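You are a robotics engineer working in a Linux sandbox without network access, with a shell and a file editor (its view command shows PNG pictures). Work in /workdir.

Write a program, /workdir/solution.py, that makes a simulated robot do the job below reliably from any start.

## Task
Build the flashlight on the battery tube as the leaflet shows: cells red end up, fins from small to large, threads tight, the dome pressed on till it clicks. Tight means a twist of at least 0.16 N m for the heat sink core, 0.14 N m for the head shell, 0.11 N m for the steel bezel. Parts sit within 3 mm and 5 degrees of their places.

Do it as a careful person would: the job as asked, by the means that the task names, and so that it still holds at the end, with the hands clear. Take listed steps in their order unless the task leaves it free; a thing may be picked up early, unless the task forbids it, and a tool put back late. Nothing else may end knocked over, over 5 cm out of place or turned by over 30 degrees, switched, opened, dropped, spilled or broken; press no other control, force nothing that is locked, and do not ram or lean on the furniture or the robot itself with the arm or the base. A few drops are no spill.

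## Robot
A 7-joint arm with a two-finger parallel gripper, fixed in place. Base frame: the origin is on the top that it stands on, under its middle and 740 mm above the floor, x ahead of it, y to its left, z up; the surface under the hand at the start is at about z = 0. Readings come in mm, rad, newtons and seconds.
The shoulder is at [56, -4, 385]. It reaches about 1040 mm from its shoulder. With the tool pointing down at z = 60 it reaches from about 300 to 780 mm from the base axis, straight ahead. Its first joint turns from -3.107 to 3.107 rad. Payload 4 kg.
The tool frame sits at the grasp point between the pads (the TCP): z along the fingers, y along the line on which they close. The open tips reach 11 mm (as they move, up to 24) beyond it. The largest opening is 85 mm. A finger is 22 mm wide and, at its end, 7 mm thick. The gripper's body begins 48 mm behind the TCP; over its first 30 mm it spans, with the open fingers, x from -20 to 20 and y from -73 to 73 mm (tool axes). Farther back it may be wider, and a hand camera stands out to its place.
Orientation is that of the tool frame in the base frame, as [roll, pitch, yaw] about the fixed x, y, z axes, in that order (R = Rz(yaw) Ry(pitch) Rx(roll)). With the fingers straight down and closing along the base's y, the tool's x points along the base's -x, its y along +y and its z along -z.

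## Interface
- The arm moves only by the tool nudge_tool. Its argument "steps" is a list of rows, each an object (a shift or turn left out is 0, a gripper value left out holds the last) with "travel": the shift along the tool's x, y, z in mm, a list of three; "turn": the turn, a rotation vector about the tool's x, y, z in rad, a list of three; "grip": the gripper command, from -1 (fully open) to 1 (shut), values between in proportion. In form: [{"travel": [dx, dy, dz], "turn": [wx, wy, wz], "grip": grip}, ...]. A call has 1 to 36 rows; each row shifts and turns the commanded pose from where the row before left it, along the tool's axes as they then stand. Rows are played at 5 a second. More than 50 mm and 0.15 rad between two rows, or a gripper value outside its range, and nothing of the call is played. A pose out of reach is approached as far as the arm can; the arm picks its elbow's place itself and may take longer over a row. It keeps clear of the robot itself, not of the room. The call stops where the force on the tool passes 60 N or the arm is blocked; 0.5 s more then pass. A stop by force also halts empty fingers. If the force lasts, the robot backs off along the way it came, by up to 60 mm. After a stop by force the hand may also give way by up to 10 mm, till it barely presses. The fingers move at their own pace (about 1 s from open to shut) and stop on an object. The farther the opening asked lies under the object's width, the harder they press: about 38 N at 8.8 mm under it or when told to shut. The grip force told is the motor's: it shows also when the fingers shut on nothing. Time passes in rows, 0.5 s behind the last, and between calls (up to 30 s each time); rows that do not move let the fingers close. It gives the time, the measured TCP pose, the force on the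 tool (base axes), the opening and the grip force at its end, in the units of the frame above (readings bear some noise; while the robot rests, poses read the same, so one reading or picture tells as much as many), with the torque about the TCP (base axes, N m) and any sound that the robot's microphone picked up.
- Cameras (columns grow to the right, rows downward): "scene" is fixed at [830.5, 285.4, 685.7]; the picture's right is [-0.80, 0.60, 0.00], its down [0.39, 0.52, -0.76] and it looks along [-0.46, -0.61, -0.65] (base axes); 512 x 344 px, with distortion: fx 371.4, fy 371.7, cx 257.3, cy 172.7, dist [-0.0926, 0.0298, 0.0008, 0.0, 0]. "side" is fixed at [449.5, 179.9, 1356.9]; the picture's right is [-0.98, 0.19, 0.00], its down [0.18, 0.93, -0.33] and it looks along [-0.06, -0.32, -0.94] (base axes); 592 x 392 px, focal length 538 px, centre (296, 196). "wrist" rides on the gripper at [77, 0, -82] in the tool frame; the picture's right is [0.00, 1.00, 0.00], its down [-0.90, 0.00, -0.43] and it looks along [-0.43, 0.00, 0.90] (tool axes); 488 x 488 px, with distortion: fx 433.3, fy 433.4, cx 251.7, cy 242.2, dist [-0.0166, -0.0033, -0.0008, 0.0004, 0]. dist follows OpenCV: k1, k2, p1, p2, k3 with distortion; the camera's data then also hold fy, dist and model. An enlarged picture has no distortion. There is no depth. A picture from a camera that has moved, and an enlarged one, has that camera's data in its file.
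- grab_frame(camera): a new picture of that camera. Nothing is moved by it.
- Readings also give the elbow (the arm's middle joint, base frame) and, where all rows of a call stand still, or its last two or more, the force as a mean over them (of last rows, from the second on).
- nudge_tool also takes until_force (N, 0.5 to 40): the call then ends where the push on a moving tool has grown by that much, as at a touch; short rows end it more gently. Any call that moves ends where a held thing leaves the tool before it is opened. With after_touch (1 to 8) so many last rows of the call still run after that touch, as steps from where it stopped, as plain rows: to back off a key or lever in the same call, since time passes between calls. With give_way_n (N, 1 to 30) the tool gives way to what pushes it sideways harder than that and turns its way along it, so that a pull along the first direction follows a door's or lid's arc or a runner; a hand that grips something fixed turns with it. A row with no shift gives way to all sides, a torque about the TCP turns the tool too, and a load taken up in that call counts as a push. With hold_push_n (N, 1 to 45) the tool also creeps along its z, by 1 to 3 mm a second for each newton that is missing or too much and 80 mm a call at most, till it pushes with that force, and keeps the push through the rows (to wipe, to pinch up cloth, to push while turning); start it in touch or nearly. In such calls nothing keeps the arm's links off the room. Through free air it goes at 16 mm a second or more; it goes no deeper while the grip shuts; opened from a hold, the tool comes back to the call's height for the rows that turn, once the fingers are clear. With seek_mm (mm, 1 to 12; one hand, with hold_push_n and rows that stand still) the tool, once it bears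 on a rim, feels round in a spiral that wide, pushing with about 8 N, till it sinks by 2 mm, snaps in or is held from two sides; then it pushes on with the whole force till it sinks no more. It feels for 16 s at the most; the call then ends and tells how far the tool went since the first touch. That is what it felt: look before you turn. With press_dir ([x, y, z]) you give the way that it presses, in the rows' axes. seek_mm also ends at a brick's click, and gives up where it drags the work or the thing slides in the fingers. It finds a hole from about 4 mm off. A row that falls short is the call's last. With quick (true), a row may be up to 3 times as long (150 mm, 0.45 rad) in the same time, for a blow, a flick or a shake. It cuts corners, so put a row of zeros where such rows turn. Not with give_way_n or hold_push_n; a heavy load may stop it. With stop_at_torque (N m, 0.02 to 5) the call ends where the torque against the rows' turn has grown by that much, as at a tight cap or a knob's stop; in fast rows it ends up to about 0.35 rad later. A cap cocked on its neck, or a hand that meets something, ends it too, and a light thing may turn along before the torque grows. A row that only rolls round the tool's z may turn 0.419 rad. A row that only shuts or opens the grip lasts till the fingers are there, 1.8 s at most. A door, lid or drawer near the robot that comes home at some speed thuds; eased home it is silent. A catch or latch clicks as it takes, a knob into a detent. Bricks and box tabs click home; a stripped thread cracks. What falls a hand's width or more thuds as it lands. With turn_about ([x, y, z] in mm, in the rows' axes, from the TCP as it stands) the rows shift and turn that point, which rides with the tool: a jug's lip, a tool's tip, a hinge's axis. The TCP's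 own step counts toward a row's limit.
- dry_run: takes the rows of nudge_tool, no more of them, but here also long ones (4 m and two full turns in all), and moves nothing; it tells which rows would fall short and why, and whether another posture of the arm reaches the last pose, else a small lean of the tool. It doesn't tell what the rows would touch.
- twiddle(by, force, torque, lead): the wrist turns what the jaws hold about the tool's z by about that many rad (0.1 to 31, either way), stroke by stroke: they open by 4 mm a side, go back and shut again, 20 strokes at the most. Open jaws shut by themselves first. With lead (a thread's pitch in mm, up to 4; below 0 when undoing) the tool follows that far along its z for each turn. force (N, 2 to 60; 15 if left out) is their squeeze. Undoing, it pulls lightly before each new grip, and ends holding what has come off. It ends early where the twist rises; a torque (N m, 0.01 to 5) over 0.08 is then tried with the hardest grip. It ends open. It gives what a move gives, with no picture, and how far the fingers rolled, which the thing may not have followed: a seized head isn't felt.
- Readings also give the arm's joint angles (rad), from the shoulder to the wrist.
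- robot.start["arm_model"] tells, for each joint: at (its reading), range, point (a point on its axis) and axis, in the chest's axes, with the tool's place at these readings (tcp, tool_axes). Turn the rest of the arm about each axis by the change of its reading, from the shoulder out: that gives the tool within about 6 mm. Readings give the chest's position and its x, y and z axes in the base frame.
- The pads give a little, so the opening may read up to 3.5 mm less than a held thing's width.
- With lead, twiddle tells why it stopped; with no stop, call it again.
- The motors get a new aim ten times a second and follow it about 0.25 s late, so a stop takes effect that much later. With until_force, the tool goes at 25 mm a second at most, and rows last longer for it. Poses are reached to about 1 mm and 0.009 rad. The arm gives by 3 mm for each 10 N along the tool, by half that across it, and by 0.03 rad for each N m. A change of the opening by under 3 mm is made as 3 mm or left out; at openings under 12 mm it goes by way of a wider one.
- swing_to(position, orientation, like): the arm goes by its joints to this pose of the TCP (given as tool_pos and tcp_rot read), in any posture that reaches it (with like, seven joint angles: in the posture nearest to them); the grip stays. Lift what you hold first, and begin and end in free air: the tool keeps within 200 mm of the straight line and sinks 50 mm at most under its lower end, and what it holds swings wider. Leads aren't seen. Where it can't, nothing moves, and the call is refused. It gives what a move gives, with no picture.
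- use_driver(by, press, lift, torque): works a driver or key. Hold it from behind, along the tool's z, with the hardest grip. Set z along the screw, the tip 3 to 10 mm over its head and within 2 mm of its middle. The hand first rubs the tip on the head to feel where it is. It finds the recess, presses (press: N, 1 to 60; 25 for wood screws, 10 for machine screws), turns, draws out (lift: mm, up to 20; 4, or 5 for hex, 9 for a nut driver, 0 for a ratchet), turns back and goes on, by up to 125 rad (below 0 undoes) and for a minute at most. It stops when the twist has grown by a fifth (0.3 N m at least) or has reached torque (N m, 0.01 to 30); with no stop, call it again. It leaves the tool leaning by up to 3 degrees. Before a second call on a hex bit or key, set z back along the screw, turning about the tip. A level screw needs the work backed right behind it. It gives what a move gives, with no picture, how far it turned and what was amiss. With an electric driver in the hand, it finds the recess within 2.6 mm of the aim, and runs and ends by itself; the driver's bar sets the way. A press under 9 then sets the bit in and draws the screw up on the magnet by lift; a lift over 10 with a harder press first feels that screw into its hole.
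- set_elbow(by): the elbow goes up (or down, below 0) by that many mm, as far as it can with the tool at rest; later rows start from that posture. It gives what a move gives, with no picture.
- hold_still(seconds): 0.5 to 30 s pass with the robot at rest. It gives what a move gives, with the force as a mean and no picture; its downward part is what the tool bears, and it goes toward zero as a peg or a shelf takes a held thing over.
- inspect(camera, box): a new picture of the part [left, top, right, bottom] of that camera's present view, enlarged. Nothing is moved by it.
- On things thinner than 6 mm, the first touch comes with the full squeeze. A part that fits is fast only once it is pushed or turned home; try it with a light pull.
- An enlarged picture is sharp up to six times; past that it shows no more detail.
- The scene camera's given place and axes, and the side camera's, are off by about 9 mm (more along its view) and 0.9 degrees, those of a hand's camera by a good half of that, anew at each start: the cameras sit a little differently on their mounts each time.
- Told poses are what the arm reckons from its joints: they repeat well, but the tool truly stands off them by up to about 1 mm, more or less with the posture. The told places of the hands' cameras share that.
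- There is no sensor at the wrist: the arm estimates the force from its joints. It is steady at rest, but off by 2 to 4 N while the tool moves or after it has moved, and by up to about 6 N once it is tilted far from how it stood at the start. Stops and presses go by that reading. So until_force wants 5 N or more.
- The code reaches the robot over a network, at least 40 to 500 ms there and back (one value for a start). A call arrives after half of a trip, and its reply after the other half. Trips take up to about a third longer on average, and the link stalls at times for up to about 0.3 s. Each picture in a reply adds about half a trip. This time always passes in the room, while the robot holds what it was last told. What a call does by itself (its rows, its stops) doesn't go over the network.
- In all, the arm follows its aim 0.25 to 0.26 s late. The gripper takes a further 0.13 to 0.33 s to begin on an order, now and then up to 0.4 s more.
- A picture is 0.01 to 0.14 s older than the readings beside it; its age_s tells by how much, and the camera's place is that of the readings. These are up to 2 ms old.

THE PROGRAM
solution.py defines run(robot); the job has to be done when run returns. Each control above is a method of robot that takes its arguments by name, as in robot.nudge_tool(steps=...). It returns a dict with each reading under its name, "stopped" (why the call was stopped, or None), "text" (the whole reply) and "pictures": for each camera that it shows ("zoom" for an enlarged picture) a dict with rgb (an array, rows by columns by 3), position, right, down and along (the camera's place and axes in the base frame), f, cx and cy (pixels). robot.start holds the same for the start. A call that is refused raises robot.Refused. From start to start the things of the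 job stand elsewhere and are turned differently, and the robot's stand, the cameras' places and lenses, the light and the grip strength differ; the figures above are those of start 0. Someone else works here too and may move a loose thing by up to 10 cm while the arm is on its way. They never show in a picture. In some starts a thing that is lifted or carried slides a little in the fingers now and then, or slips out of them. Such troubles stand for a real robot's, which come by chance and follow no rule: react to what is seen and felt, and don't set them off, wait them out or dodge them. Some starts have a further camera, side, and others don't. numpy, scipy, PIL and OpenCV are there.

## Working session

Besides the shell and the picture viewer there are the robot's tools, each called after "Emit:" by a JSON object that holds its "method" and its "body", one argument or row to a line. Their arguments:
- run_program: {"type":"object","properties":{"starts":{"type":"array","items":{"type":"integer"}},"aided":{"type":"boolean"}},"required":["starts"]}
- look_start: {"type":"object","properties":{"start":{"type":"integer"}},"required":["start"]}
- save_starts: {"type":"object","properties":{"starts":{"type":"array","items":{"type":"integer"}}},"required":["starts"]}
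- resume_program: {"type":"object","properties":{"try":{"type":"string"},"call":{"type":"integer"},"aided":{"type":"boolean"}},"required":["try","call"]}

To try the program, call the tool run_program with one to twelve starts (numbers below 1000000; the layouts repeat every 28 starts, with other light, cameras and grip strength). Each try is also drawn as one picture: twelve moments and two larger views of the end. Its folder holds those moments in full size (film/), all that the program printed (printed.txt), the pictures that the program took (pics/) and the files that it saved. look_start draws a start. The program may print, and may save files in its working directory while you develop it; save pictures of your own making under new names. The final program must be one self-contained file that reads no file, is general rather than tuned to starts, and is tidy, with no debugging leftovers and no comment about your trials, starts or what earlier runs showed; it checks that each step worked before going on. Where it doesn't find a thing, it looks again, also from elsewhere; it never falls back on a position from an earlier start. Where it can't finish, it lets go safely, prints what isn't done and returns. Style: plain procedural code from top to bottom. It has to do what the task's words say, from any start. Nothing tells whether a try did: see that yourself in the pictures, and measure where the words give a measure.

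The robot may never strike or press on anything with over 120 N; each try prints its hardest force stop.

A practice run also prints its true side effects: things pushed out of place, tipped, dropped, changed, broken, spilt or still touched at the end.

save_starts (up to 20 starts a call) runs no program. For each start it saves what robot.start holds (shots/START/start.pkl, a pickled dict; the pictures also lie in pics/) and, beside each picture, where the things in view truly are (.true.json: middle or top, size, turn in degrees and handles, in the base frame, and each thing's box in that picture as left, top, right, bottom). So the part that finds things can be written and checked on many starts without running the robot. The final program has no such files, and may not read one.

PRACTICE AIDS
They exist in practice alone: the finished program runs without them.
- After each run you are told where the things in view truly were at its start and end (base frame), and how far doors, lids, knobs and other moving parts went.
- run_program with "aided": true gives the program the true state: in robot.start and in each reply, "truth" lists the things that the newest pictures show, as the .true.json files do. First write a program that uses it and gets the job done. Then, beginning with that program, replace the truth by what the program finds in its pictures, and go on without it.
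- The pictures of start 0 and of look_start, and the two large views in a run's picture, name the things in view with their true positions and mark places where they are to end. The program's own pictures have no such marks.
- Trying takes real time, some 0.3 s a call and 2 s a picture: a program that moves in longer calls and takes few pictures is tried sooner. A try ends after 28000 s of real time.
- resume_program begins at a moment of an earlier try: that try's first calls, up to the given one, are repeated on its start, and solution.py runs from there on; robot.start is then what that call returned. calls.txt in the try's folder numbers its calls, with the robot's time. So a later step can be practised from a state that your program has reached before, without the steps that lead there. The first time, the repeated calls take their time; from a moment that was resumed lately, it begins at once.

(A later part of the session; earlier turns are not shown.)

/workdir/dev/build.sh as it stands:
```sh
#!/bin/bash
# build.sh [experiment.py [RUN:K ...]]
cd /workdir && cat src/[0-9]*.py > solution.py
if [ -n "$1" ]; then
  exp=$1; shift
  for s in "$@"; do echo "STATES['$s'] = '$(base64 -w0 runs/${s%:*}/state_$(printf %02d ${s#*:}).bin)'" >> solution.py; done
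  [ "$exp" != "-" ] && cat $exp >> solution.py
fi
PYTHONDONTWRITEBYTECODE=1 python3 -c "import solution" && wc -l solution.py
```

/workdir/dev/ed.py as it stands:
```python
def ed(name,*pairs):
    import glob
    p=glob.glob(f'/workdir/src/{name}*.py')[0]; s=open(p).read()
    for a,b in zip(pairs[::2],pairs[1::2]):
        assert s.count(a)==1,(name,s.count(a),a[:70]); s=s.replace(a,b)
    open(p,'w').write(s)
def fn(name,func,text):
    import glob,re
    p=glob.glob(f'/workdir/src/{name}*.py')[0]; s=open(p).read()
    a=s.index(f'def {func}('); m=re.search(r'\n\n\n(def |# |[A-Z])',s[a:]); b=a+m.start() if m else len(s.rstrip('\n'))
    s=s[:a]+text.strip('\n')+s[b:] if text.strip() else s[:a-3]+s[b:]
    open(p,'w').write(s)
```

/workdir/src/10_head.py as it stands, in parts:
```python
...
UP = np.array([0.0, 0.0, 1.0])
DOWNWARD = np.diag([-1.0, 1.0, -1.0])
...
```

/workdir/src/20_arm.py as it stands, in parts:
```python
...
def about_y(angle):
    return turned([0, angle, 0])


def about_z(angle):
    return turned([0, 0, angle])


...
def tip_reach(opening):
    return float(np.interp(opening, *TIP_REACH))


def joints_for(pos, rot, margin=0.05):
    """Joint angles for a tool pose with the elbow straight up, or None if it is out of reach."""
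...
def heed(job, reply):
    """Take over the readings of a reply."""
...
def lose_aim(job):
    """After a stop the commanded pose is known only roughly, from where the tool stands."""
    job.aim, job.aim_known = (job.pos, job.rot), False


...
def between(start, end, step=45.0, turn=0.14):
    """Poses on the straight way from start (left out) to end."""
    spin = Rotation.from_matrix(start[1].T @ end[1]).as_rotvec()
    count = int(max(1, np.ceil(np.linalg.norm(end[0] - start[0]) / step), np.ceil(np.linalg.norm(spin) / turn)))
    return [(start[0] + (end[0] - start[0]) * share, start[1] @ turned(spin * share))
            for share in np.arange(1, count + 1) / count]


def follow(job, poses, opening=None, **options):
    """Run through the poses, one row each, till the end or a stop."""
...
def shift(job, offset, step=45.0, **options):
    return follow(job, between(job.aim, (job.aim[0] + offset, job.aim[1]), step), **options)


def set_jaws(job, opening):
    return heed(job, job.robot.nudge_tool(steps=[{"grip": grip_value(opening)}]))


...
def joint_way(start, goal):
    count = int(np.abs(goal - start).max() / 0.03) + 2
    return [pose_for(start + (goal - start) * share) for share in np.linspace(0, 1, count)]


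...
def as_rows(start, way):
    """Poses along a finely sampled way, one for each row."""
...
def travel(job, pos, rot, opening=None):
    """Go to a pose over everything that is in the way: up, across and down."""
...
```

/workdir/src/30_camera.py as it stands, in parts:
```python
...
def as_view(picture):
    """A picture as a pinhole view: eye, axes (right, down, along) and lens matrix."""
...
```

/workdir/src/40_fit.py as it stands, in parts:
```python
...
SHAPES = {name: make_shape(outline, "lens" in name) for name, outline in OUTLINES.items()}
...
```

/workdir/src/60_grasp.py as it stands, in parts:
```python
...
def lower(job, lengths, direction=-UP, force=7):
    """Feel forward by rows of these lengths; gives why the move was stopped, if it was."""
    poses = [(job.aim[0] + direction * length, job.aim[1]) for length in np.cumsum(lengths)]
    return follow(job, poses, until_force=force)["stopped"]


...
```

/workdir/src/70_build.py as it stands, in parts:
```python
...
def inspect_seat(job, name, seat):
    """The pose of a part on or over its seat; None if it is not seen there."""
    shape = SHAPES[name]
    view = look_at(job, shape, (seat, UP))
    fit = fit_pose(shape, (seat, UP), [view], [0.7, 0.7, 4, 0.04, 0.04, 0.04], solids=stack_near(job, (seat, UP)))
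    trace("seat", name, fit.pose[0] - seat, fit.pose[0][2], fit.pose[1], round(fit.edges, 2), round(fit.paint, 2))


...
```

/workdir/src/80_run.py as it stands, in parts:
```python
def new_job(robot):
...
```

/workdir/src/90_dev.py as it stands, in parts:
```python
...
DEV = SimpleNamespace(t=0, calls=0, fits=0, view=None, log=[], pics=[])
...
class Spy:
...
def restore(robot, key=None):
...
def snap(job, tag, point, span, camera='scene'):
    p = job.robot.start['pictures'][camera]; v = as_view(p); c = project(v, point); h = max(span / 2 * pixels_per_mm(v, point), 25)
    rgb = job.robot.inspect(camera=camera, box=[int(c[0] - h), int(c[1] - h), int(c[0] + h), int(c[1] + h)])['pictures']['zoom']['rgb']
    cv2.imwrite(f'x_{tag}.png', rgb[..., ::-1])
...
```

View /workdir/dev/a.png

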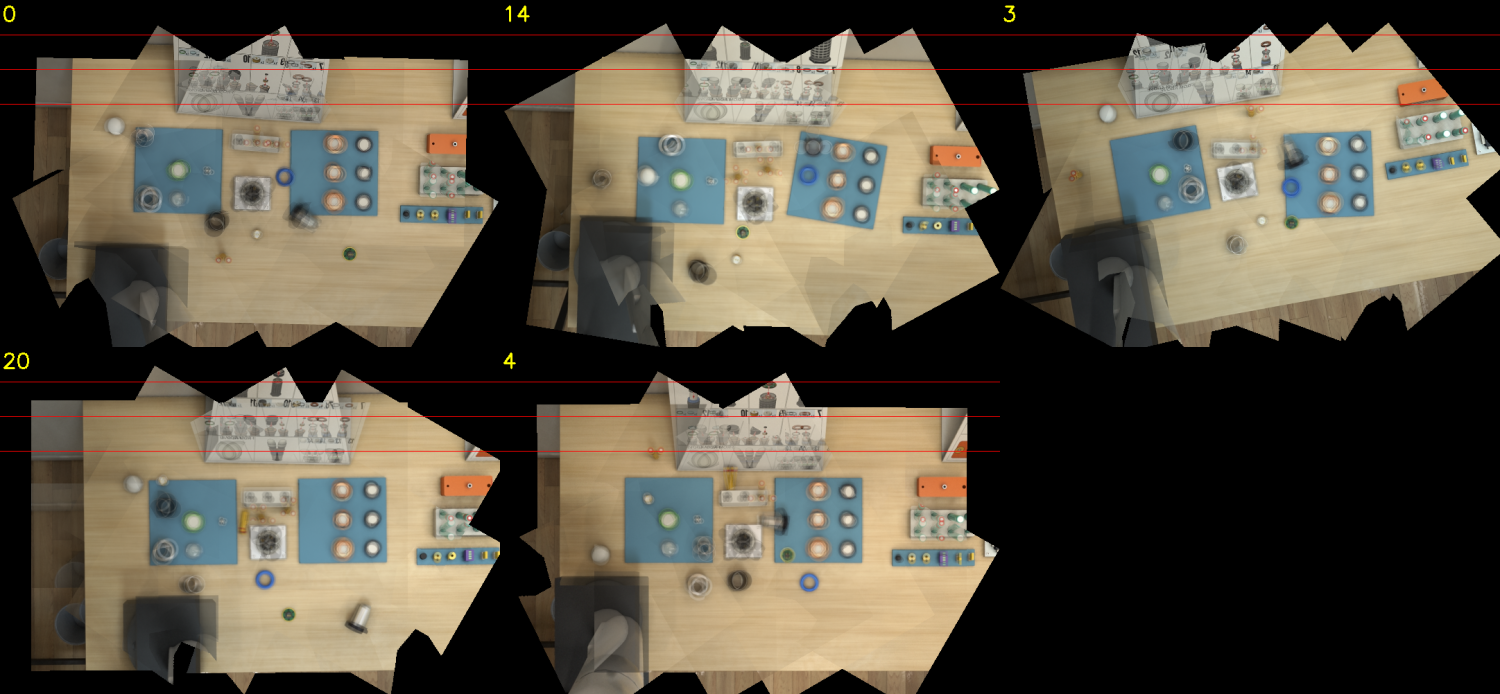

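```bash
cd /workdir && tail -22 runs/026_start14/calls.txt | cut -c1-200; tail -32 runs/026_start14/trace.txt | cut -c1-220
cat > exp/elbow.py <<'E'
def run(robot):
    job = new_job(Spy(robot))
    job.skyline[:] = 0
    def show(tag):
        j = joints_for(job.pos, job.rot, 0)
        print(tag, 'drift', None if j is None else job.joints - j, 'q', job.joints, 'pos', job.pos, f't {DEV.t:.1f}')
    def elbow(by=300):
        r = heed(job, robot.set_elbow(by=by)); DEV.t = r['time']; show('   elbow'); return r
    travel(job, np.array([450, -100, 300.]), DOWNWARD); show('home')
    a = (np.array([450, -100, 300.]), DOWNWARD)
    b = (np.array([450, -100, 300.]), about_z(2.0) @ DOWNWARD)
    follow(job, as_rows(job.aim, joint_way(joints_for(*a), joints_for(*b)))); show('yaw')
    print(elbow()['text'][:600])
    elbow()
    follow(job, as_rows(job.aim, joint_way(joints_for(*b), joints_for(*a)))); show('back'); elbow()
    c = (np.array([500, -50, 250.]), about_z(0.9) @ DOWNWARD @ about_y(-1.0))
    d = (np.array([500, -50, 250.]), about_z(0.7) @ DOWNWARD @ about_y(1.0))
    for p, q in ((a, c), (c, a), (a, d), (d, a)):
        print('way', joints_for(*p), joints_for(*q))
        rows = as_rows(job.aim, joint_way(joints_for(*p), joints_for(*q)))
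        for k in range(0, len(rows), 4):
            follow(job, rows[k:k + 4]); show(' chunk'); elbow()
E
dev/build.sh exp/elbow.py
```

```text
512 1168.1 s nudge_tool
513 1170.2 s nudge_tool
514 1172.4 s nudge_tool
515 1173.5 s nudge_tool
516 1176.7 s nudge_tool
517 1178.4 s swing_to
518 1179.6 s nudge_tool
519 1179.9 s inspect
520 1181.3 s nudge_tool
521 1184.9 s nudge_tool
522 1186.8 s nudge_tool
523 1188.1 s nudge_tool
524 1188.4 s inspect
525 1190.6 s nudge_tool
526 1191.8 s nudge_tool
527 1196.0 s nudge_tool
528 1198.8 s nudge_tool
529 1201.4 s nudge_tool
530 1203.6 s nudge_tool
531 1205.0 s nudge_tool
532 1207.0 s nudge_tool
533 1207.3 s inspect
[482 1024s] seat lens [-0.16 0.02 -1.43] 186.37158686515116 [ 0.05 -0. 1. ] 0.75 0.75
[482 1024s] ---- checkpoint 18 bezel cpu 45
[484 1029s] posture False [ 0.07 0. 0.1 0. -0.12 0. 0.12] 103
[487 1032s] measure bezel 0.82 1.0 1.1
[487 1032s] grasp bezel (([ 152.11, -332.76, 6. ]), ([0., 0., 1.])) [ 0.02 3.14 0. 77.2 ] None
[491 1040s] closed 58.9 59.2 [-0.01 -0.04 0.55]
[494 1046s] posture True [-0.2 0.01 -0.25 -0. 0.08 -0. -0.08] 82
[497 1050s] in hand bezel [ 0.22 0.08 -0.5 ] [-0. 0. -1.] 0.71 0.56
[498 1051s] lined up bezel [ 0.19 0.02 10. ] [-0. -0. 1.]
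[499 1057s] lowered bezel True [ 0.09 -0.08 5.8 ] 0.49562188636411975
[500 1123s] twiddle None 16.581 6 [ 399.9 -172.6 198.8]
[501 1150s] ! twiddle the twist at the wrist rose to the torque asked for [] [-0.3, 0.1, 1.0]
[501 1150s] twiddle the twist at the wrist rose to the torque asked for 2.077 3 [ 399.6 -173.1 198.7]
[501 1150s] tight True
[504 1153s] seat bezel [-0.09 -0.04 1.08] 170.47580097080044 [-0. 0. 1.] 0.75 1.0
[504 1153s] ---- checkpoint 19 dome cpu 46
[507 1160s] posture False [-0.06 0. -0.07 0. 0.11 0. -0.11] 72
[510 1162s] measure dome 0.83 0.9 1.3
[510 1162s] grasp dome (([ 89.52, -243.95, 6. ]), ([0., 0., 1.])) [ 0.54 3.4 -0.12 66. ] None
[514 1170s] closed 47.6 48 [ 0.08 -0.4 1.01]
[517 1177s] posture True [-0.2 0.02 -0.26 -0.01 0.09 0.01 -0.1 ] 82
[520 1180s] in hand dome [-1.35 0.11 2.11] [-0.2 -0. -0.98] 0.75 0.33
[521 1181s] lined up dome [-0.08 -0.44 10.38] [ 0. -0. 1.]
[522 1185s] lowered dome False [-0.04 -0.27 1.07] -1.5334099566728696
[525 1188s] seat dome [-0.01 -0.1 -0.6 ] 194.80488225199767 [-0.01 0. 1. ] 0.64 0.9
[528 1196s] press [ 0.54 -0.34 1.6 ] [0.7, -0.6, 2.2] stopped in row 17: the force on the tool changed by as much as was asked; the commanded pose now lies on the row's line, as far along as the tool got
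[529 1199s] press [ 0.84 -0.24 1.5 ] [0.5, -1.4, 3.3] stopped in row 9: the force on the tool changed by as much as was asked; the commanded pose now lies on the row's line, as far along as the tool got
[530 1201s] press [ 0.74 -0.34 1.6 ] [0.6, -0.4, 2.8] stopped in row 9: the force on the tool changed by as much as was asked; the commanded pose now lies on the row's line, as far along as the tool got
[531 1204s] press [ 0.84 -0.14 1.6 ] [0.0, 0.1, 3.1] stopped in row 6: the force on the tool changed by as much as was asked; the commanded pose now lies on the row's line, as far along as the tool got
[533 1207s] clicked False
[534 1207s] seat dome [-0.48 0.29 -0.43] 194.97181844785902 [ 0.02 -0.01 1. ] 0.69 0.94
[534 1207s] ---- checkpoint 20 end cpu 47
1554 solution.py
```

Emit:
{"method": "run_program", "body": {
  "starts": [20]
}}

```text
start 20: the program ran to its end; ended at 57 s after 35 calls; force stops 0; side effects: none; picture: runs/027_start20/film.png
truly, at the start (base frame, mm): yellow cell middle [356.0, -363.0, 33.0], turned 98.0 degrees; yellow cell middle [281.0, -346.0, 33.0], turned 8.0 degrees; yellow cell middle [231.0, -331.0, 9.0], turned 8.0 degrees; driver board middle [357.0, -63.0, 7.0], turned 28.0 degrees; dimmer ring middle [290.0, -166.0, 5.0], turned 14.0 degrees; spacer ring middle [599.0, -251.0, 17.0], turned 180.0 degrees; small copper fin middle [515.0, -333.0, 18.0], turned -180.0 degrees; spacer ring middle [599.0, -333.0, 17.0], turned 180.0 degrees; medium copper fin middle [515.0, -415.0, 18.0], turned -180.0 degrees; spacer ring middle [599.0, -415.0, 17.0], turned 180.0 degrees; large copper fin middle [515.0, -251.0, 18.0], turned -180.0 degrees; led pill middle [0.0, -452.0, 13.0], turned -151.0 degrees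; centring ring middle [169.0, -333.0, 17.0], turned -180.0 degrees; reflector middle [77.0, -156.0, 16.0], turned 23.0 degrees; glow gasket middle [85.0, -333.0, 15.0], turned -180.0 degrees; domed lens middle [85.0, -251.0, 19.0], turned -180.0 degrees
truly, at the end (base frame, mm): yellow cell middle [356.0, -363.0, 33.0], turned 98.0 degrees; yellow cell middle [281.0, -346.0, 33.0], turned 8.0 degrees; yellow cell middle [231.0, -331.0, 9.0], turned 8.0 degrees; driver board middle [357.0, -63.0, 7.0], turned 28.0 degrees; dimmer ring middle [290.0, -166.0, 5.0], turned 14.0 degrees; spacer ring middle [599.0, -251.0, 17.0], turned 180.0 degrees; small copper fin middle [515.0, -333.0, 18.0], turned -180.0 degrees; spacer ring middle [599.0, -333.0, 17.0], turned 180.0 degrees; medium copper fin middle [515.0, -415.0, 18.0], turned -180.0 degrees; spacer ring middle [599.0, -415.0, 17.0], turned 180.0 degrees; large copper fin middle [515.0, -251.0, 18.0], turned -180.0 degrees; led pill middle [0.0, -452.0, 13.0], turned -151.0 degrees; centring ring middle [169.0, -333.0, 17.0], turned -180.0 degrees; reflector middle [77.0, -156.0, 16.0], turned 23.0 degrees; glow gasket middle [85.0, -333.0, 15.0], turned -180.0 degrees; domed lens middle [85.0, -251.0, 19.0], turned -180.0 degrees
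256.6] t 33.4
   elbow drift [ 0.22  0.01  0.3   0.01 -0.12  0.06  0.14] q [-0.19  0.46  0.3   1.91 -0.54  1.08 -1.95] pos [425.  -41.7 256.2] t 34.6
 chunk drift [ 0.38  0.02  0.52  0.01 -0.21  0.03  0.22] q [ 0.12  0.37  0.52  1.83 -0.24  1.02 -2.61] pos [446.8 -95.5 295.5] t 36.3
   elbow drift [ 0.38  0.02  0.52  0.01 -0.21  0.03  0.22] q [ 0.12  0.37  0.52  1.83 -0.24  1.02 -2.61] pos [446.7 -95.5 295.6] t 37.5
 chunk drift [ 0.4   0.02  0.53  0.01 -0.21  0.02  0.22] q [ 0.14  0.36  0.53  1.83 -0.22  1.01 -2.66] pos [ 449.5 -100.3  300.7] t 38.6
   elbow drift [ 0.4   0.02  0.53  0.01 -0.21  0.02  0.22] q [ 0.14  0.36  0.53  1.83 -0.22  1.01 -2.66] pos [ 449.3 -100.2  300.5] t 39.8
way [-0.25  0.34  0.    1.81 -0.    0.99 -2.89] [ 0.18  1.11  0.    0.98  0.46  1.95 -2.66]
 chunk drift [ 0.28  0.03  0.48  0.01 -0.24 -0.01  0.24] q [ 0.2   0.65  0.48  1.51 -0.07  1.34 -2.57] pos [468.2 -88.1 272.2] t 41.4
   elbow drift [ 0.16  0.    0.27  0.01 -0.14 -0.02  0.14] q [ 0.07  0.63  0.27  1.51  0.04  1.34 -2.67] pos [468.2 -88.7 271.7] t 42.9
 chunk drift [ 0.13  0.01  0.27  0.01 -0.15 -0.04  0.13] q [ 0.2   0.92  0.27  1.19  0.2   1.67 -2.58] pos [487.5 -73.  255.2] t 44.6
   elbow drift [ 0.13  0.01  0.27  0.01 -0.15 -0.04  0.13] q [ 0.2   0.92  0.27  1.2   0.2   1.67 -2.58] pos [487.7 -72.7 255.7] t 45.8
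 chunk drift [ 0.11  0.01  0.28  0.01 -0.17 -0.05  0.14] q [ 0.29  1.11  0.28  0.99  0.3   1.9  -2.52] pos [499.6 -50.1 250.6] t 47.2
   elbow drift [ 0.11  0.01  0.28  0.01 -0.17 -0.05  0.14] q [ 0.29  1.11  0.28  0.99  0.3   1.9  -2.52] pos [499.6 -50.3 250.5] t 48.5
way [ 0.18  1.11  0.    0.98  0.46  1.95 -2.66] [-0.25  0.34  0.    1.81 -0.    0.99 -2.89]
 chunk drift [ 0.14  0.01  0.26  0.01 -0.14 -0.03  0.13] q [ 0.14  0.8   0.26  1.33  0.14  1.53 -2.62] pos [479.2 -81.2 260.7] t 50.2
   elbow drift [ 0.13  0.01  0.26  0.01 -0.14 -0.03  0.13] q [ 0.14  0.8   0.26  1.32  0.14  1.54 -2.62] pos [479.9 -81.3 260.8] t 51.4
 chunk drift [ 0.19  0.    0.29  0.01 -0.14 -0.01  0.14] q [ 0.04  0.51  0.29  1.64 -0.03  1.2  -2.71] pos [460.6 -92.8 282.6] t 53.0
   elbow drift [ 0.19  0.01  0.29  0.01 -0.14 -0.    0.14] q [ 0.04  0.51  0.29  1.64 -0.03  1.2  -2.71] pos [460.8 -92.6 282.2] t 54.1
 chunk drift [ 0.25  0.    0.33  0.01 -0.13  0.01  0.14] q [-0.    0.34  0.33  1.83 -0.13  0.99 -2.76] pos [450.1 -99.7 300.4] t 55.6
   elbow drift [ 0.24  0.    0.33  0.01 -0.13  0.01  0.14] q [-0.    0.34  0.33  1.83 -0.13  0.99 -2.76] pos [450.  -99.6 300.3] t 56.8
```

```bash
cd /workdir && head -32 runs/027_start20/printed.txt | cut -c1-330
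```

```text
home drift [ 0.04 -0.    0.05  0.   -0.02  0.    0.02] q [-0.21  0.34  0.05  1.81 -0.02  1.   -2.87] pos [ 449.9 -100.   299.8] t 4.6
yaw drift [-0.3   0.03 -0.4  -0.01  0.17  0.01 -0.16] q [-0.55  0.37 -0.4   1.8   0.17  1.01 -1.05] pos [450.  -99.8 300. ] t 9.0
   elbow drift [-0.3   0.03 -0.4  -0.01  0.17  0.01 -0.17] q [-0.55  0.37 -0.4   1.8   0.17  1.   -1.06] pos [ 449.8 -100.2  299.9] t 10.1
time: 10.1
tool_pos: [449.8, -100.2, 299.9]
tcp_rot: [3.14, 0.002, -1.141]
force: [-1.9, 0.2, -1.1]
ft_torque: [-0.12, -0.32, -0.09]
gripper_width: 85.1
grip_force: 0.0
joint angles: [-0.548, 0.372, -0.396, 1.799, 0.168, 1.005, -1.056]
elbow: [185.9, -84.0, 777.8]
out of reach, approached as far as the arm can: row 1
chest position: [-0.1, -0.1, 384.7]
chest axes: [[1.0, 0.0, 0.0], [0.0, 1.0, 0.0], [0.0, 0.0, 1.0]]
   elbow drift [-0.3   0.03 -0.4  -0.01  0.17  0.01 -0.17] q [-0.55  0.37 -0.4   1.8   0.17  1.   -1.06] pos [ 449.8 -100.1  299.9] t 11.3
back drift [ 0.05 -0.    0.07  0.   -0.02  0.    0.03] q [-0.2   0.33  0.07  1.82 -0.02  0.99 -2.86] pos [ 450.1 -100.1  300.2] t 15.6
   elbow drift [ 0.05 -0.    0.07  0.   -0.02 -0.    0.03] q [-0.2   0.33  0.07  1.82 -0.02  0.99 -2.86] pos [ 450.1 -100.2  300.2] t 16.8
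way [-0.25  0.34  0.    1.81 -0.    0.99 -2.89] [-0.74  0.68  0.    2.1  -1.29  1.06 -0.42]
 chunk drift [-0.11  0.01 -0.14 -0.    0.07 -0.02 -0.07] q [-0.5   0.44 -0.14  1.89 -0.3   0.99 -2.24] pos [425.3 -46.8 258.4] t 18.5
   elbow drift [-0.11  0.01 -0.14 -0.    0.07 -0.02 -0.06] q [-0.5   0.44 -0.14  1.89 -0.3   0.99 -2.24] pos [425.7 -47.4 258.6] t 19.7
 chunk drift [-0.27  0.04 -0.38 -0.01  0.18 -0.13 -0.18] q [-0.83  0.6  -0.38  1.98 -0.62  0.91 -1.52] pos [445.1 -13.7 248.4] t 21.4
   elbow drift [-0.16  0.02 -0.22 -0.01  0.1  -0.08 -0.1 ] q [-0.72  0.57 -0.22  1.98 -0.7   0.96 -1.44] pos [444.7 -13.3 248.5] t 22.8
 chunk drift [-0.39  0.09 -0.55 -0.02  0.24 -0.32 -0.2 ] q [-1.11  0.76 -0.55  2.07 -1.    0.74 -0.71] pos [494.7 -42.  250.5] t 24.5
   elbow drift [-0.23  0.04 -0.33 -0.01  0.12 -0.18 -0.09] q [-0.96  0.7  -0.33  2.08 -1.12  0.88 -0.61] pos [494.5 -42.2 250.6] t 26.1
 chunk drift [-0.25  0.04 -0.35 -0.01  0.12 -0.2  -0.09] q [-0.99  0.72 -0.35  2.09 -1.17  0.86 -0.5 ] pos [499.  -49.9 249.2] t 27.2
   elbow drift [-0.12  0.01 -0.16 -0.    0.05 -0.09 -0.03] q [-0.86  0.69 -0.16  2.1  -1.24  0.97 -0.45] pos [499.4 -50.1 249.9] t 28.8
way [-0.74  0.68  0.    2.1  -1.29  1.06 -0.42] [-0.25  0.34  0.    1.81 -0.    0.99 -2.89]
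 chunk drift [ 0.07 -0.    0.1   0.   -0.03  0.04  0.04] q [-0.51  0.56  0.1   2.01 -0.89  1.08 -1.21] pos [448.9 -13.2 248.7] t 30.5
   elbow drift [ 0.07 -0.    0.1   0.   -0.03  0.04  0.04] q [-0.51  0.57  0.1   2.01 -0.89  1.08 -1.21] pos [449.1 -13.1 248.6] t 31.7
 chunk drift [ 0.22  0.01  0.3   0.01 -0.12  0.06  0.13] q [-0.19  0.46  0.3   1.91 -0.54  1.08 -1.95] pos [424.9 -42.  256.6] t 33.4
   elbow drift [ 0.22  0.01  0.3   0.01 -0.12  0.06  0.14] q [-0.19  0.46  0.3   1.91 -0.54  1.08 -1.95] pos [425.  -41.7 256.2] t 34.6
```

```bash
cd /workdir && cat > exp/dome.py <<'E'
def run(robot):
    job = restore(robot)
    seat = job.tube + 195.4 * UP
    top = seat + 32 * UP
    set_jaws(job, 0)
    follow(job, between(job.aim, (top + (tip_reach(0) + 12) * UP, about_z(np.arctan2(*-job.rot[1::-1, 0])) @ DOWNWARD), 20))
    snap(job, '0', top - 20 * UP, 90)
    lower(job, [1] * 20, force=6)
    print('touch', job.pos - top - tip_reach(0) * UP)
    for force in (8, 14, 20, 26, 32, 38, 44):
        r = heed(job, job.robot.nudge_tool(steps=[{}] * 8, hold_push_n=force))
        print(force, job.pos - top - tip_reach(0) * UP, r['force'], r['stopped'], [l for l in r['text'].splitlines() if 'heard' in l], r['time'])
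        if 'click' in r['text']: print(r['text']); break
    lose_aim(job)
    shift(job, 20 * UP, 10)
    lower(job, [1] * 30, force=6)
    print('touch', job.pos - top - tip_reach(0) * UP)
    shift(job, 60 * UP, 10)
    set_jaws(job, 60)
    snap(job, '1', top - 20 * UP, 90)
    inspect_seat(job, 'dome', seat)
    print(open('trace.txt').read()[-300:])
E
dev/build.sh exp/dome.py 026_start14:19
```

```text
1555 solution.py
```

Emit:
{"method": "resume_program", "body": {
  "try": "026_start14",
  "call": 524
}}

```text
start 14: the program crashed; ended at 1197 s after 0 calls; force stops 0; side effects: none; picture: runs/028_start14/film.png
truly, at the start (base frame, mm): yellow cell middle [433.0, -271.0, 33.0], turned 2.0 degrees; yellow cell middle [403.0, -330.0, 38.0], turned -143.0 degrees; yellow cell middle [348.0, -248.0, 33.0], turned 25.0 degrees; driver board middle [367.0, -89.0, 7.0], turned -137.0 degrees; dimmer ring middle [551.0, -258.0, 11.0], turned -172.0 degrees; spacer ring middle [706.0, -154.0, 17.0], turned -172.0 degrees; small copper fin middle [634.0, -246.0, 18.0], turned -172.0 degrees; spacer ring middle [717.0, -235.0, 17.0], turned -172.0 degrees; medium copper fin middle [645.0, -328.0, 18.0], turned -172.0 degrees; spacer ring middle [729.0, -316.0, 17.0], turned -172.0 degrees; large copper fin middle [622.0, -165.0, 18.0], turned -172.0 degrees; led pill middle [352.0, -11.0, 7.0], turned -2.0 degrees; reflector middle [-42.0, -231.0, 16.0], turned 125.0 degrees; glow gasket middle [185.0, -233.0, 15.0], turned -180.0 degrees; domed lens middle [185.0, -151.0, 19.0], turned -180.0 degrees; heat sink core middle [562.0, -339.0, 42.0], turned -172.0 degrees
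truly, at the end (base frame, mm): yellow cell middle [388.0, -173.0, 49.0], turned 3.0 degrees; yellow cell middle [406.0, -182.0, 49.0], turned -129.0 degrees; yellow cell middle [406.0, -162.0, 49.0], turned 24.0 degrees; driver board middle [400.0, -173.0, 88.0], turned -138.0 degrees; dimmer ring middle [401.0, -173.0, 95.0], turned -179.0 degrees; spacer ring middle [400.0, -173.0, 115.0], turned 160.0 degrees; small copper fin middle [400.0, -173.0, 109.0], turned 177.0 degrees; spacer ring middle [400.0, -173.0, 102.0], turned 174.0 degrees; medium copper fin middle [400.0, -173.0, 122.0], turned -177.0 degrees; spacer ring middle [400.0, -173.0, 128.0], turned -179.0 degrees; large copper fin middle [400.0, -172.0, 135.0], turned 172.0 degrees; led pill middle [400.0, -173.0, 150.0], turned -28.0 degrees; reflector middle [401.0, -173.0, 170.0], turned -147.0 degrees; glow gasket middle [203.0, -250.0, 16.0], turned -180.0 degrees; domed lens middle [402.0, -172.0, 192.0], turned -154.0 degrees; heat sink core middle [400.0, -173.0, 112.0], turned -170.0 degrees
Traceback (most recent call last):
  File "solution.py", line 1535, in run
    job = restore(robot)
  File "solution.py", line 1523, in restore
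    job.camera = as_view(robot.start['pictures']['wrist'])
                         ~~~~~~~~~~~~~~~~~~~~~~~^^^^^^^^^
KeyError: 'wrist'
```

```bash
cd /workdir && dev/py -c "
from ed import *
ed('90', \"job.camera = as_view(robot.start['pictures']['wrist'])\n    for item in job.loose + job.built: item.shape = SHAPES[item.shape]; item.misses\", \"job.camera = as_view(robot.grab_frame(camera='wrist')['pictures']['wrist']); DEV.scene = robot.grab_frame(camera='scene')['pictures']['scene']\n    for item in job.loose + job.built: item.shape = SHAPES[item.shape]; item.misses\",
\"p = job.robot.start['pictures'][camera];\", \"p = getattr(DEV, 'scene', None) or job.robot.start['pictures'][camera];\")
" && dev/build.sh exp/dome.py 026_start14:19
```

```text
1555 solution.py
```

Emit:
{"method": "resume_program", "body": {
  "try": "026_start14",
  "call": 524
}}

```text
start 14: the program ran to its end; ended at 1230 s after 19 calls; force stops 0; side effects: none; picture: runs/029_start14/film.png
truly, at the start (base frame, mm): yellow cell middle [433.0, -271.0, 33.0], turned 2.0 degrees; yellow cell middle [403.0, -330.0, 38.0], turned -143.0 degrees; yellow cell middle [348.0, -248.0, 33.0], turned 25.0 degrees; driver board middle [367.0, -89.0, 7.0], turned -137.0 degrees; dimmer ring middle [551.0, -258.0, 11.0], turned -172.0 degrees; spacer ring middle [706.0, -154.0, 17.0], turned -172.0 degrees; small copper fin middle [634.0, -246.0, 18.0], turned -172.0 degrees; spacer ring middle [717.0, -235.0, 17.0], turned -172.0 degrees; medium copper fin middle [645.0, -328.0, 18.0], turned -172.0 degrees; spacer ring middle [729.0, -316.0, 17.0], turned -172.0 degrees; large copper fin middle [622.0, -165.0, 18.0], turned -172.0 degrees; led pill middle [352.0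, -11.0, 7.0], turned -2.0 degrees; reflector middle [-42.0, -231.0, 16.0], turned 125.0 degrees; glow gasket middle [185.0, -233.0, 15.0], turned -180.0 degrees; domed lens middle [185.0, -151.0, 19.0], turned -180.0 degrees; heat sink core middle [562.0, -339.0, 42.0], turned -172.0 degrees
truly, at the end (base frame, mm): dimmer ring middle [401.0, -173.0, 95.0], turned -179.0 degrees; small copper fin middle [400.0, -173.0, 109.0], turned 177.0 degrees; medium copper fin middle [400.0, -173.0, 122.0], turned -177.0 degrees; large copper fin middle [400.0, -173.0, 135.0], turned 172.0 degrees; glow gasket middle [203.0, -250.0, 16.0], turned -180.0 degrees; heat sink core middle [400.0, -173.0, 112.0], turned -171.0 degrees; head shell middle [400.0, -173.0, 159.0], turned -13.0 degrees; steel bezel middle [400.0, -173.0, 185.0], turned 34.0 degrees; diffuser dome middle [400.0, -173.0, 211.0], turned -44.0 degrees; battery tube middle [400.0, -173.0, 47.0], turned -180.0 degrees; three-cell stand middle [403.0, -330.0, 11.0], turned 177.0 degrees; parts board middle [185.0, -233.0, 8.0], turned -180.0 degrees; flashlight leaflet middle [400.0, -497.0, 133.0], turned -180.0 degrees; parts board middle [634.0, -246.0, 8.0], turned -172.0 degrees
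touch [ 0.64 -0.74  1.5 ]
8 [ 0.94 -0.94  1.5 ] [-0.9, 0.5, 8.3] None [] 1207.9
14 [ 0.94 -0.94  1.3 ] [-1.4, 1.1, 14.2] None [] 1210.3
20 [ 1.34 -1.34  1.1 ] [-2.3, 1.7, 20.2] None [] 1212.7
26 [ 2.24 -1.94  1.3 ] [-3.1, 2.1, 26.7] None [] 1215.1
32 [ 2.44 -1.54  0.1 ] [-4.4, 1.8, 32.9] None ['heard: snap'] 1217.5
38 [ 2.64 -2.04  0.1 ] [-4.5, 2.4, 38.9] None [] 1220.0
44 [ 3.04 -1.94  0.1 ] [-5.0, 2.0, 43.3] None [] 1222.4
touch [ 0.64 -0.84  0.3 ]
2]
[8 1215s] ! nudge_tool None [] [-3.1, 2.1, 26.7]
[9 1218s] ! nudge_tool None ['heard: snap'] [-4.4, 1.8, 32.9]
[10 1220s] ! nudge_tool None [] [-4.5, 2.4, 38.9]
[11 1222s] ! nudge_tool None [] [-5.0, 2.0, 43.3]
[17 1229s] seat dome [-0.06 -0. -0.91] 194.49201584435286 [ 0.03 -0.01 1. ] 0.79 0.72
```

```bash
cd /workdir && grep -n twiddle runs/026_start14/calls.txt; grep twiddle runs/026_start14/trace.txt; cat > exp/undo.py <<'E'
def run(robot):
    print(robot.start['text'][:900])
    for T in (0.09, 0.12, 0.15, 0.18, 0.21, 0.24, 0.28):
        r = robot.twiddle(by=-0.6, force=40, torque=T, lead=-1.5)
        print(T, r['stopped'], r.get('fingers rolled'), r.get('strokes'), r['ft_torque'], r['tool_pos'], r['gripper_width'], [l for l in r['text'].splitlines() if 'heard' in l])
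        if not r['stopped']: break
    r = robot.twiddle(by=6, force=25, torque=0.24, lead=1.5)
    print(r['stopped'], r.get('fingers rolled'), r.get('strokes'), r['ft_torque'], r['tool_pos'], r['gripper_width'], [l for l in r['text'].splitlines() if 'heard' in l])
    for T in (0.3, 0.36, 0.42, 0.5, 0.6, 0.75, 0.9):
        r = robot.twiddle(by=1, force=25, torque=T, lead=1.5)
        print(T, r['stopped'], r.get('fingers rolled'), r.get('strokes'), r['ft_torque'], r['tool_pos'], r['gripper_width'], [l for l in r['text'].splitlines() if 'heard' in l])
E
dev/build.sh exp/undo.py
```

```text
163:163 371.9 s twiddle
164:164 400.6 s twiddle
403:403 875.1 s twiddle
404:404 902.5 s twiddle
499:499 1123.0 s twiddle
500:500 1150.0 s twiddle
[164 372s] twiddle None 16.406 6 [ 399.8 -172.9 141.6]
[165 401s] ! twiddle the twist at the wrist rose to the torque asked for [] [0.8, -2.2, 1.3]
[165 401s] twiddle the twist at the wrist rose to the torque asked for 2.077 3 [ 399.4 -172.9 141.7]
[404 875s] twiddle None 16.581 6 [ 400.3 -172.7 175.6]
[405 902s] ! twiddle the twist at the wrist rose to the torque asked for [] [-0.3, -2.5, 0.8]
[405 902s] twiddle the twist at the wrist rose to the torque asked for 2.077 3 [ 400.5 -172.6 175.4]
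[500 1123s] twiddle None 16.581 6 [ 399.9 -172.6 198.8]
[501 1150s] ! twiddle the twist at the wrist rose to the torque asked for [] [-0.3, 0.1, 1.0]
[501 1150s] twiddle the twist at the wrist rose to the torque asked for 2.077 3 [ 399.6 -173.1 198.7]
1543 solution.py
```

Emit:
{"method": "resume_program", "body": {
  "try": "026_start14",
  "call": 164
}}

```text
start 14: the program ran to its end; ended at 546 s after 11 calls; force stops 0; side effects: none; picture: runs/030_start14/film.png
truly, at the start (base frame, mm): yellow cell middle [433.0, -271.0, 33.0], turned 2.0 degrees; yellow cell middle [403.0, -330.0, 38.0], turned -143.0 degrees; yellow cell middle [348.0, -248.0, 33.0], turned 25.0 degrees; driver board middle [367.0, -89.0, 7.0], turned -137.0 degrees; dimmer ring middle [551.0, -258.0, 11.0], turned -172.0 degrees; spacer ring middle [706.0, -154.0, 17.0], turned -172.0 degrees; small copper fin middle [634.0, -246.0, 18.0], turned -172.0 degrees; spacer ring middle [717.0, -235.0, 17.0], turned -172.0 degrees; medium copper fin middle [645.0, -328.0, 18.0], turned -172.0 degrees; spacer ring middle [729.0, -316.0, 17.0], turned -172.0 degrees; large copper fin middle [622.0, -165.0, 18.0], turned -172.0 degrees; led pill middle [352.0, -11.0, 7.0], turned -2.0 degrees; reflector middle [-42.0, -231.0, 16.0], turned 125.0 degrees; glow gasket middle [185.0, -233.0, 15.0], turned -180.0 degrees; domed lens middle [185.0, -151.0, 19.0], turned -180.0 degrees; heat sink core middle [562.0, -339.0, 42.0], turned -172.0 degrees
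truly, at the end (base frame, mm): yellow cell middle [388.0, -173.0, 49.0], turned 2.0 degrees; yellow cell middle [406.0, -183.0, 49.0], turned -131.0 degrees; yellow cell middle [406.0, -162.0, 49.0], turned 22.0 degrees; driver board middle [400.0, -173.0, 88.0], turned -139.0 degrees; dimmer ring middle [551.0, -258.0, 11.0], turned -172.0 degrees; spacer ring middle [706.0, -154.0, 17.0], turned -172.0 degrees; small copper fin middle [634.0, -246.0, 18.0], turned -172.0 degrees; spacer ring middle [717.0, -235.0, 17.0], turned -172.0 degrees; medium copper fin middle [645.0, -328.0, 18.0], turned -172.0 degrees; spacer ring middle [729.0, -316.0, 17.0], turned -172.0 degrees; large copper fin middle [622.0, -165.0, 18.0], turned -172.0 degrees; led pill middle [352.0, -11.0, 7.0], turned -2.0 degrees; reflector middle [-42.0, -231.0, 16.0], turned 125.0 degrees; glow gasket middle [185.0, -233.0, 15.0], turned -180.0 degrees; domed lens middle [185.0, -151.0, 19.0], turned -180.0 degrees; heat sink core middle [400.0, -173.0, 112.0], turned -172.0 degrees
time: 397.9
tool_pos: [399.8, -173.1, 141.1]
tcp_rot: [3.136, 0.005, -2.632]
force: [1.2, -1.2, 2.2]
mean force: [1.43, -1.18, 2.25]
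ft_torque: [0.16, 0.21, 0.12]
gripper_width: 50.8
grip_force: 0.1
joint angles: [-0.014, 0.682, 0.663, 2.084, -0.738, 0.625, -1.436]
elbow: [328.1, -10.9, 709.0]
chest position: [-0.0, -0.0, 384.7]
chest axes: [[1.0, 0.0, 0.0], [0.0, 1.0, 0.0], [0.0, 0.0, 1.0]]
fingers rolled: 2.094
strokes: 3
stopped: the twist at the wrist rose to the torque asked for
0.09 the twist at the wrist rose to the torque asked for -0.017 2 [0.34, 0.01, 0.12] [399.9, -173.1, 141.1] 50.8 []
0.12 the twist at the wrist rose to the torque asked for -0.035 2 [0.2, 0.04, 0.08] [400.0, -172.9, 141.3] 50.8 []
0.15 None -0.593 2 [0.26, -0.22, 0.06] [400.1, -172.8, 141.5] 50.8 []
the twist at the wrist rose to the torque asked for 0.716 2 [0.15, -0.22, 0.11] [399.9, -173.0, 141.2] 50.8 []
0.3 the twist at the wrist rose to the torque asked for 0.035 2 [0.08, -0.12, 0.03] [400.0, -172.6, 141.4] 50.8 []
0.36 the twist at the wrist rose to the torque asked for 0.035 2 [0.3, 0.23, 0.06] [400.1, -172.8, 141.4] 51.1 []
0.42 the twist at the wrist rose to the torque asked for 0.14 2 [0.18, 0.18, 0.16] [399.9, -172.7, 141.6] 50.8 []
0.5 the twist at the wrist rose to the torque asked for 0.035 2 [0.15, 0.29, 0.11] [400.0, -172.6, 141.4] 50.8 []
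0.6 the twist at the wrist rose to the torque asked for 0.279 2 [0.19, 0.09, 0.16] [401.0, -172.2, 141.7] 50.8 []
0.75 the twist at the wrist rose to the torque asked for 0.175 2 [0.19, -0.1, 0.1] [401.5, -172.5, 141.7] 51.1 []
0.9 None 0.995 1 [0.27, 0.11, 0.14] [402.9, -175.8, 141.9] 50.8 []
```

```bash
cd /workdir && cat > exp/undo.py <<'E'
def run(robot):
    def yaw():
        r = robot.grab_frame(camera='wrist')
        return [{k: v for k, v in t.items() if k in ('middle',) or 'turn' in k} for t in r['truth'] if 'core' in t['name']]
    def tw(by, T):
        r = robot.twiddle(by=by, force=25, torque=T, lead=1.5 * np.sign(by))
        print(by, T, bool(r['stopped']), r.get('fingers rolled'), r.get('strokes'), [l for l in r['text'].splitlines() if 'heard' in l], yaw())
        return r['stopped']
    print(yaw())
    for tight in (0.24, 0.32, 0.4, 0.5):
        tw(3, tight)
        for T in (0.11, 0.14, 0.17, 0.2, 0.24, 0.28, 0.33, 0.38, 0.44, 0.5):
            if not tw(-0.4, T): break
E
dev/build.sh exp/undo.py
```

```text
1545 solution.py
```

Emit:
{"method": "resume_program", "body": {
  "try": "026_start14",
  "call": 164,
  "aided": true
}}

```text
start 14: the program ran to its end; ended at 633 s after 33 calls; force stops 0; side effects: none; picture: runs/031_start14/film.png
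truly, at the start (base frame, mm): yellow cell middle [433.0, -271.0, 33.0], turned 2.0 degrees; yellow cell middle [403.0, -330.0, 38.0], turned -143.0 degrees; yellow cell middle [348.0, -248.0, 33.0], turned 25.0 degrees; driver board middle [367.0, -89.0, 7.0], turned -137.0 degrees; dimmer ring middle [551.0, -258.0, 11.0], turned -172.0 degrees; spacer ring middle [706.0, -154.0, 17.0], turned -172.0 degrees; small copper fin middle [634.0, -246.0, 18.0], turned -172.0 degrees; spacer ring middle [717.0, -235.0, 17.0], turned -172.0 degrees; medium copper fin middle [645.0, -328.0, 18.0], turned -172.0 degrees; spacer ring middle [729.0, -316.0, 17.0], turned -172.0 degrees; large copper fin middle [622.0, -165.0, 18.0], turned -172.0 degrees; led pill middle [352.0, -11.0, 7.0], turned -2.0 degrees; reflector middle [-42.0, -231.0, 16.0], turned 125.0 degrees; glow gasket middle [185.0, -233.0, 15.0], turned -180.0 degrees; domed lens middle [185.0, -151.0, 19.0], turned -180.0 degrees; heat sink core middle [562.0, -339.0, 42.0], turned -172.0 degrees
truly, at the end (base frame, mm): dimmer ring middle [551.0, -258.0, 11.0], turned -172.0 degrees; spacer ring middle [706.0, -154.0, 17.0], turned -172.0 degrees; small copper fin middle [634.0, -246.0, 18.0], turned -172.0 degrees; spacer ring middle [717.0, -235.0, 17.0], turned -172.0 degrees; medium copper fin middle [645.0, -328.0, 18.0], turned -172.0 degrees; spacer ring middle [729.0, -316.0, 17.0], turned -172.0 degrees; large copper fin middle [622.0, -165.0, 18.0], turned -172.0 degrees; led pill middle [352.0, -11.0, 7.0], turned -2.0 degrees; centring ring middle [269.0, -233.0, 17.0], turned -180.0 degrees; reflector middle [-42.0, -231.0, 16.0], turned 125.0 degrees; glow gasket middle [185.0, -233.0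, 15.0], turned -180.0 degrees; domed lens middle [185.0, -151.0, 19.0], turned -180.0 degrees; heat sink core middle [400.0, -173.0, 112.0], turned -131.0 degrees; head shell middle [242.0, 19.0, 19.0], turned 27.0 degrees; steel bezel middle [152.0, -333.0, 21.0], turned -16.0 degrees; diffuser dome middle [89.0, -243.0, 22.0], turned -84.0 degrees
[{}]
3 0.24 True 0.035 2 [] [{}]
-0.4 0.11 True -0.017 2 [] [{}]
-0.4 0.14 True -0.017 2 [] [{}]
-0.4 0.17 False -0.401 2 [] [{}]
3 0.32 True 0.541 2 [] [{}]
-0.4 0.11 True -0.035 2 [] [{}]
-0.4 0.14 True -0.017 2 [] [{}]
-0.4 0.17 False -0.401 2 [] [{}]
3 0.4 True 0.559 2 [] [{}]
-0.4 0.11 True -0.017 2 [] [{}]
-0.4 0.14 True -0.035 2 [] [{}]
-0.4 0.17 False -0.401 2 [] [{}]
3 0.5 True 0.541 2 [] [{}]
-0.4 0.11 True -0.017 2 [] [{}]
-0.4 0.14 True -0.035 2 [] [{}]
-0.4 0.17 False -0.401 2 [] [{}]
```

```bash
cd /workdir && cat > exp/undo.py <<'E'
def run(robot):
    def yaw():
        r = robot.grab_frame(camera='wrist')
        return [(t['name'][-5:], [v for k, v in t.items() if 'turn' in k or 'yaw' in k or 'cent' in k]) for t in r['truth'] if t['name'][-4:] in ('core', 'hell', 'ezel', 'tube')]
    def tw(by, T):
        r = robot.twiddle(by=by, force=25, torque=T, lead=1.5 * np.sign(by))
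        print(by, T, bool(r['stopped']), r.get('fingers rolled'), r.get('strokes'), [l for l in r['text'].splitlines() if 'heard' in l], yaw())
        return r['stopped']
    print(robot.grab_frame(camera='wrist')['truth'][-1])
    for T in (0.085, 0.1, 0.12, 0.14, 0.17):
        if not tw(-0.4, T): break
    for T in (0.13, 0.165, 0.22, 0.3, 0.4, 0.5, 0.6, 0.7, 0.85):
        tw(1.5, T)
E
dev/build.sh exp/undo.py
```

```text
1545 solution.py
```

Emit:
{"method": "resume_program", "body": {
  "try": "026_start14",
  "call": 500,
  "aided": true
}}

```text
start 14: the program ran to its end; ended at 1324 s after 25 calls; force stops 0; side effects: none; picture: runs/032_start14/film.png
truly, at the start (base frame, mm): yellow cell middle [433.0, -271.0, 33.0], turned 2.0 degrees; yellow cell middle [403.0, -330.0, 38.0], turned -143.0 degrees; yellow cell middle [348.0, -248.0, 33.0], turned 25.0 degrees; driver board middle [367.0, -89.0, 7.0], turned -137.0 degrees; dimmer ring middle [551.0, -258.0, 11.0], turned -172.0 degrees; spacer ring middle [706.0, -154.0, 17.0], turned -172.0 degrees; small copper fin middle [634.0, -246.0, 18.0], turned -172.0 degrees; spacer ring middle [717.0, -235.0, 17.0], turned -172.0 degrees; medium copper fin middle [645.0, -328.0, 18.0], turned -172.0 degrees; spacer ring middle [729.0, -316.0, 17.0], turned -172.0 degrees; large copper fin middle [622.0, -165.0, 18.0], turned -172.0 degrees; led pill middle [352.0, -11.0, 7.0], turned -2.0 degrees; reflector middle [-42.0, -231.0, 16.0], turned 125.0 degrees; glow gasket middle [185.0, -233.0, 15.0], turned -180.0 degrees; domed lens middle [185.0, -151.0, 19.0], turned -180.0 degrees; heat sink core middle [562.0, -339.0, 42.0], turned -172.0 degrees
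truly, at the end (base frame, mm): dimmer ring middle [401.0, -173.0, 95.0], turned -179.0 degrees; spacer ring middle [400.0, -173.0, 115.0], turned 160.0 degrees; small copper fin middle [400.0, -173.0, 109.0], turned 177.0 degrees; spacer ring middle [400.0, -173.0, 102.0], turned 174.0 degrees; medium copper fin middle [400.0, -173.0, 122.0], turned -177.0 degrees; spacer ring middle [399.0, -173.0, 128.0], turned -179.0 degrees; large copper fin middle [400.0, -173.0, 135.0], turned 173.0 degrees; led pill middle [400.0, -173.0, 150.0], turned -28.0 degrees; centring ring middle [400.0, -173.0, 157.0], turned -155.0 degrees; reflector middle [400.0, -173.0, 170.0], turned -147.0 degrees; glow gasket middle [203.0, -250.0, 16.0], turned -180.0 degrees; domed lens middle [401.0, -172.0, 192.0], turned -153.0 degrees; heat sink core middle [400.0, -173.0, 112.0], turned -170.0 degrees; head shell middle [400.0, -173.0, 159.0], turned -13.0 degrees; steel bezel middle [400.0, -173.0, 185.0], turned 35.0 degrees; diffuser dome middle [89.0, -243.0, 22.0], turned -84.0 degrees
{'name': 'diffuser dome', 'centre': [89.0, -243.0, 22.0], 'size': [48.0, 48.0, 33.0], 'yaw': -84.0, 'tilt': 0, 'foot_top_z': [6.0, 39.0]}
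-0.4 0.085 True -0.017 2 [] [(' core', [[400.0, -173.0, 112.0], -172.0]), ('shell', [[400.0, -173.0, 159.0], -14.0]), ('bezel', [[400.0, -173.0, 185.0], 38.0])]
-0.4 0.1 True -0.017 2 [] [(' core', [[400.0, -173.0, 112.0], -172.0]), ('shell', [[400.0, -173.0, 159.0], -14.0]), ('bezel', [[400.0, -173.0, 185.0], 44.0])]
-0.4 0.12 False -0.401 2 [] [(' core', [[400.0, -173.0, 112.0], -170.0]), ('shell', [[400.0, -173.0, 159.0], -12.0]), ('bezel', [[400.0, -173.0, 185.0], 70.0])]
1.5 0.13 True 0.384 2 [] [(' core', [[400.0, -173.0, 112.0], -170.0]), ('shell', [[400.0, -173.0, 159.0], -12.0]), ('bezel', [[400.0, -173.0, 185.0], 40.0])]
1.5 0.165 True 0.035 2 [] [(' core', [[400.0, -173.0, 112.0], -171.0]), ('shell', [[400.0, -173.0, 159.0], -13.0]), ('bezel', [[400.0, -173.0, 185.0], 34.0])]
1.5 0.22 True 0.035 2 [] [(' core', [[400.0, -173.0, 112.0], -170.0]), ('shell', [[400.0, -173.0, 159.0], -12.0]), ('bezel', [[400.0, -173.0, 185.0], 35.0])]
1.5 0.3 True 0.052 2 [] [(' core', [[400.0, -173.0, 112.0], -170.0]), ('shell', [[400.0, -173.0, 159.0], -12.0]), ('bezel', [[400.0, -173.0, 185.0], 35.0])]
1.5 0.4 True 0.035 2 [] [(' core', [[400.0, -173.0, 112.0], -171.0]), ('shell', [[400.0, -173.0, 159.0], -13.0]), ('bezel', [[400.0, -173.0, 185.0], 34.0])]
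1.5 0.5 True 0.035 2 [] [(' core', [[400.0, -173.0, 112.0], -170.0]), ('shell', [[400.0, -173.0, 159.0], -12.0]), ('bezel', [[400.0, -173.0, 185.0], 36.0])]
1.5 0.6 True 0.192 2 [] [(' core', [[400.0, -173.0, 112.0], -171.0]), ('shell', [[400.0, -173.0, 159.0], -13.0]), ('bezel', [[400.0, -173.0, 185.0], 34.0])]
1.5 0.7 True 0.122 2 [] [(' core', [[400.0, -173.0, 112.0], -172.0]), ('shell', [[400.0, -173.0, 159.0], -14.0]), ('bezel', [[400.0, -173.0, 185.0], 33.0])]
1.5 0.85 True 0.035 2 [] [(' core', [[400.0, -173.0, 112.0], -170.0]), ('shell', [[400.0, -173.0, 159.0], -13.0]), ('bezel', [[400.0, -173.0, 185.0], 35.0])]
```

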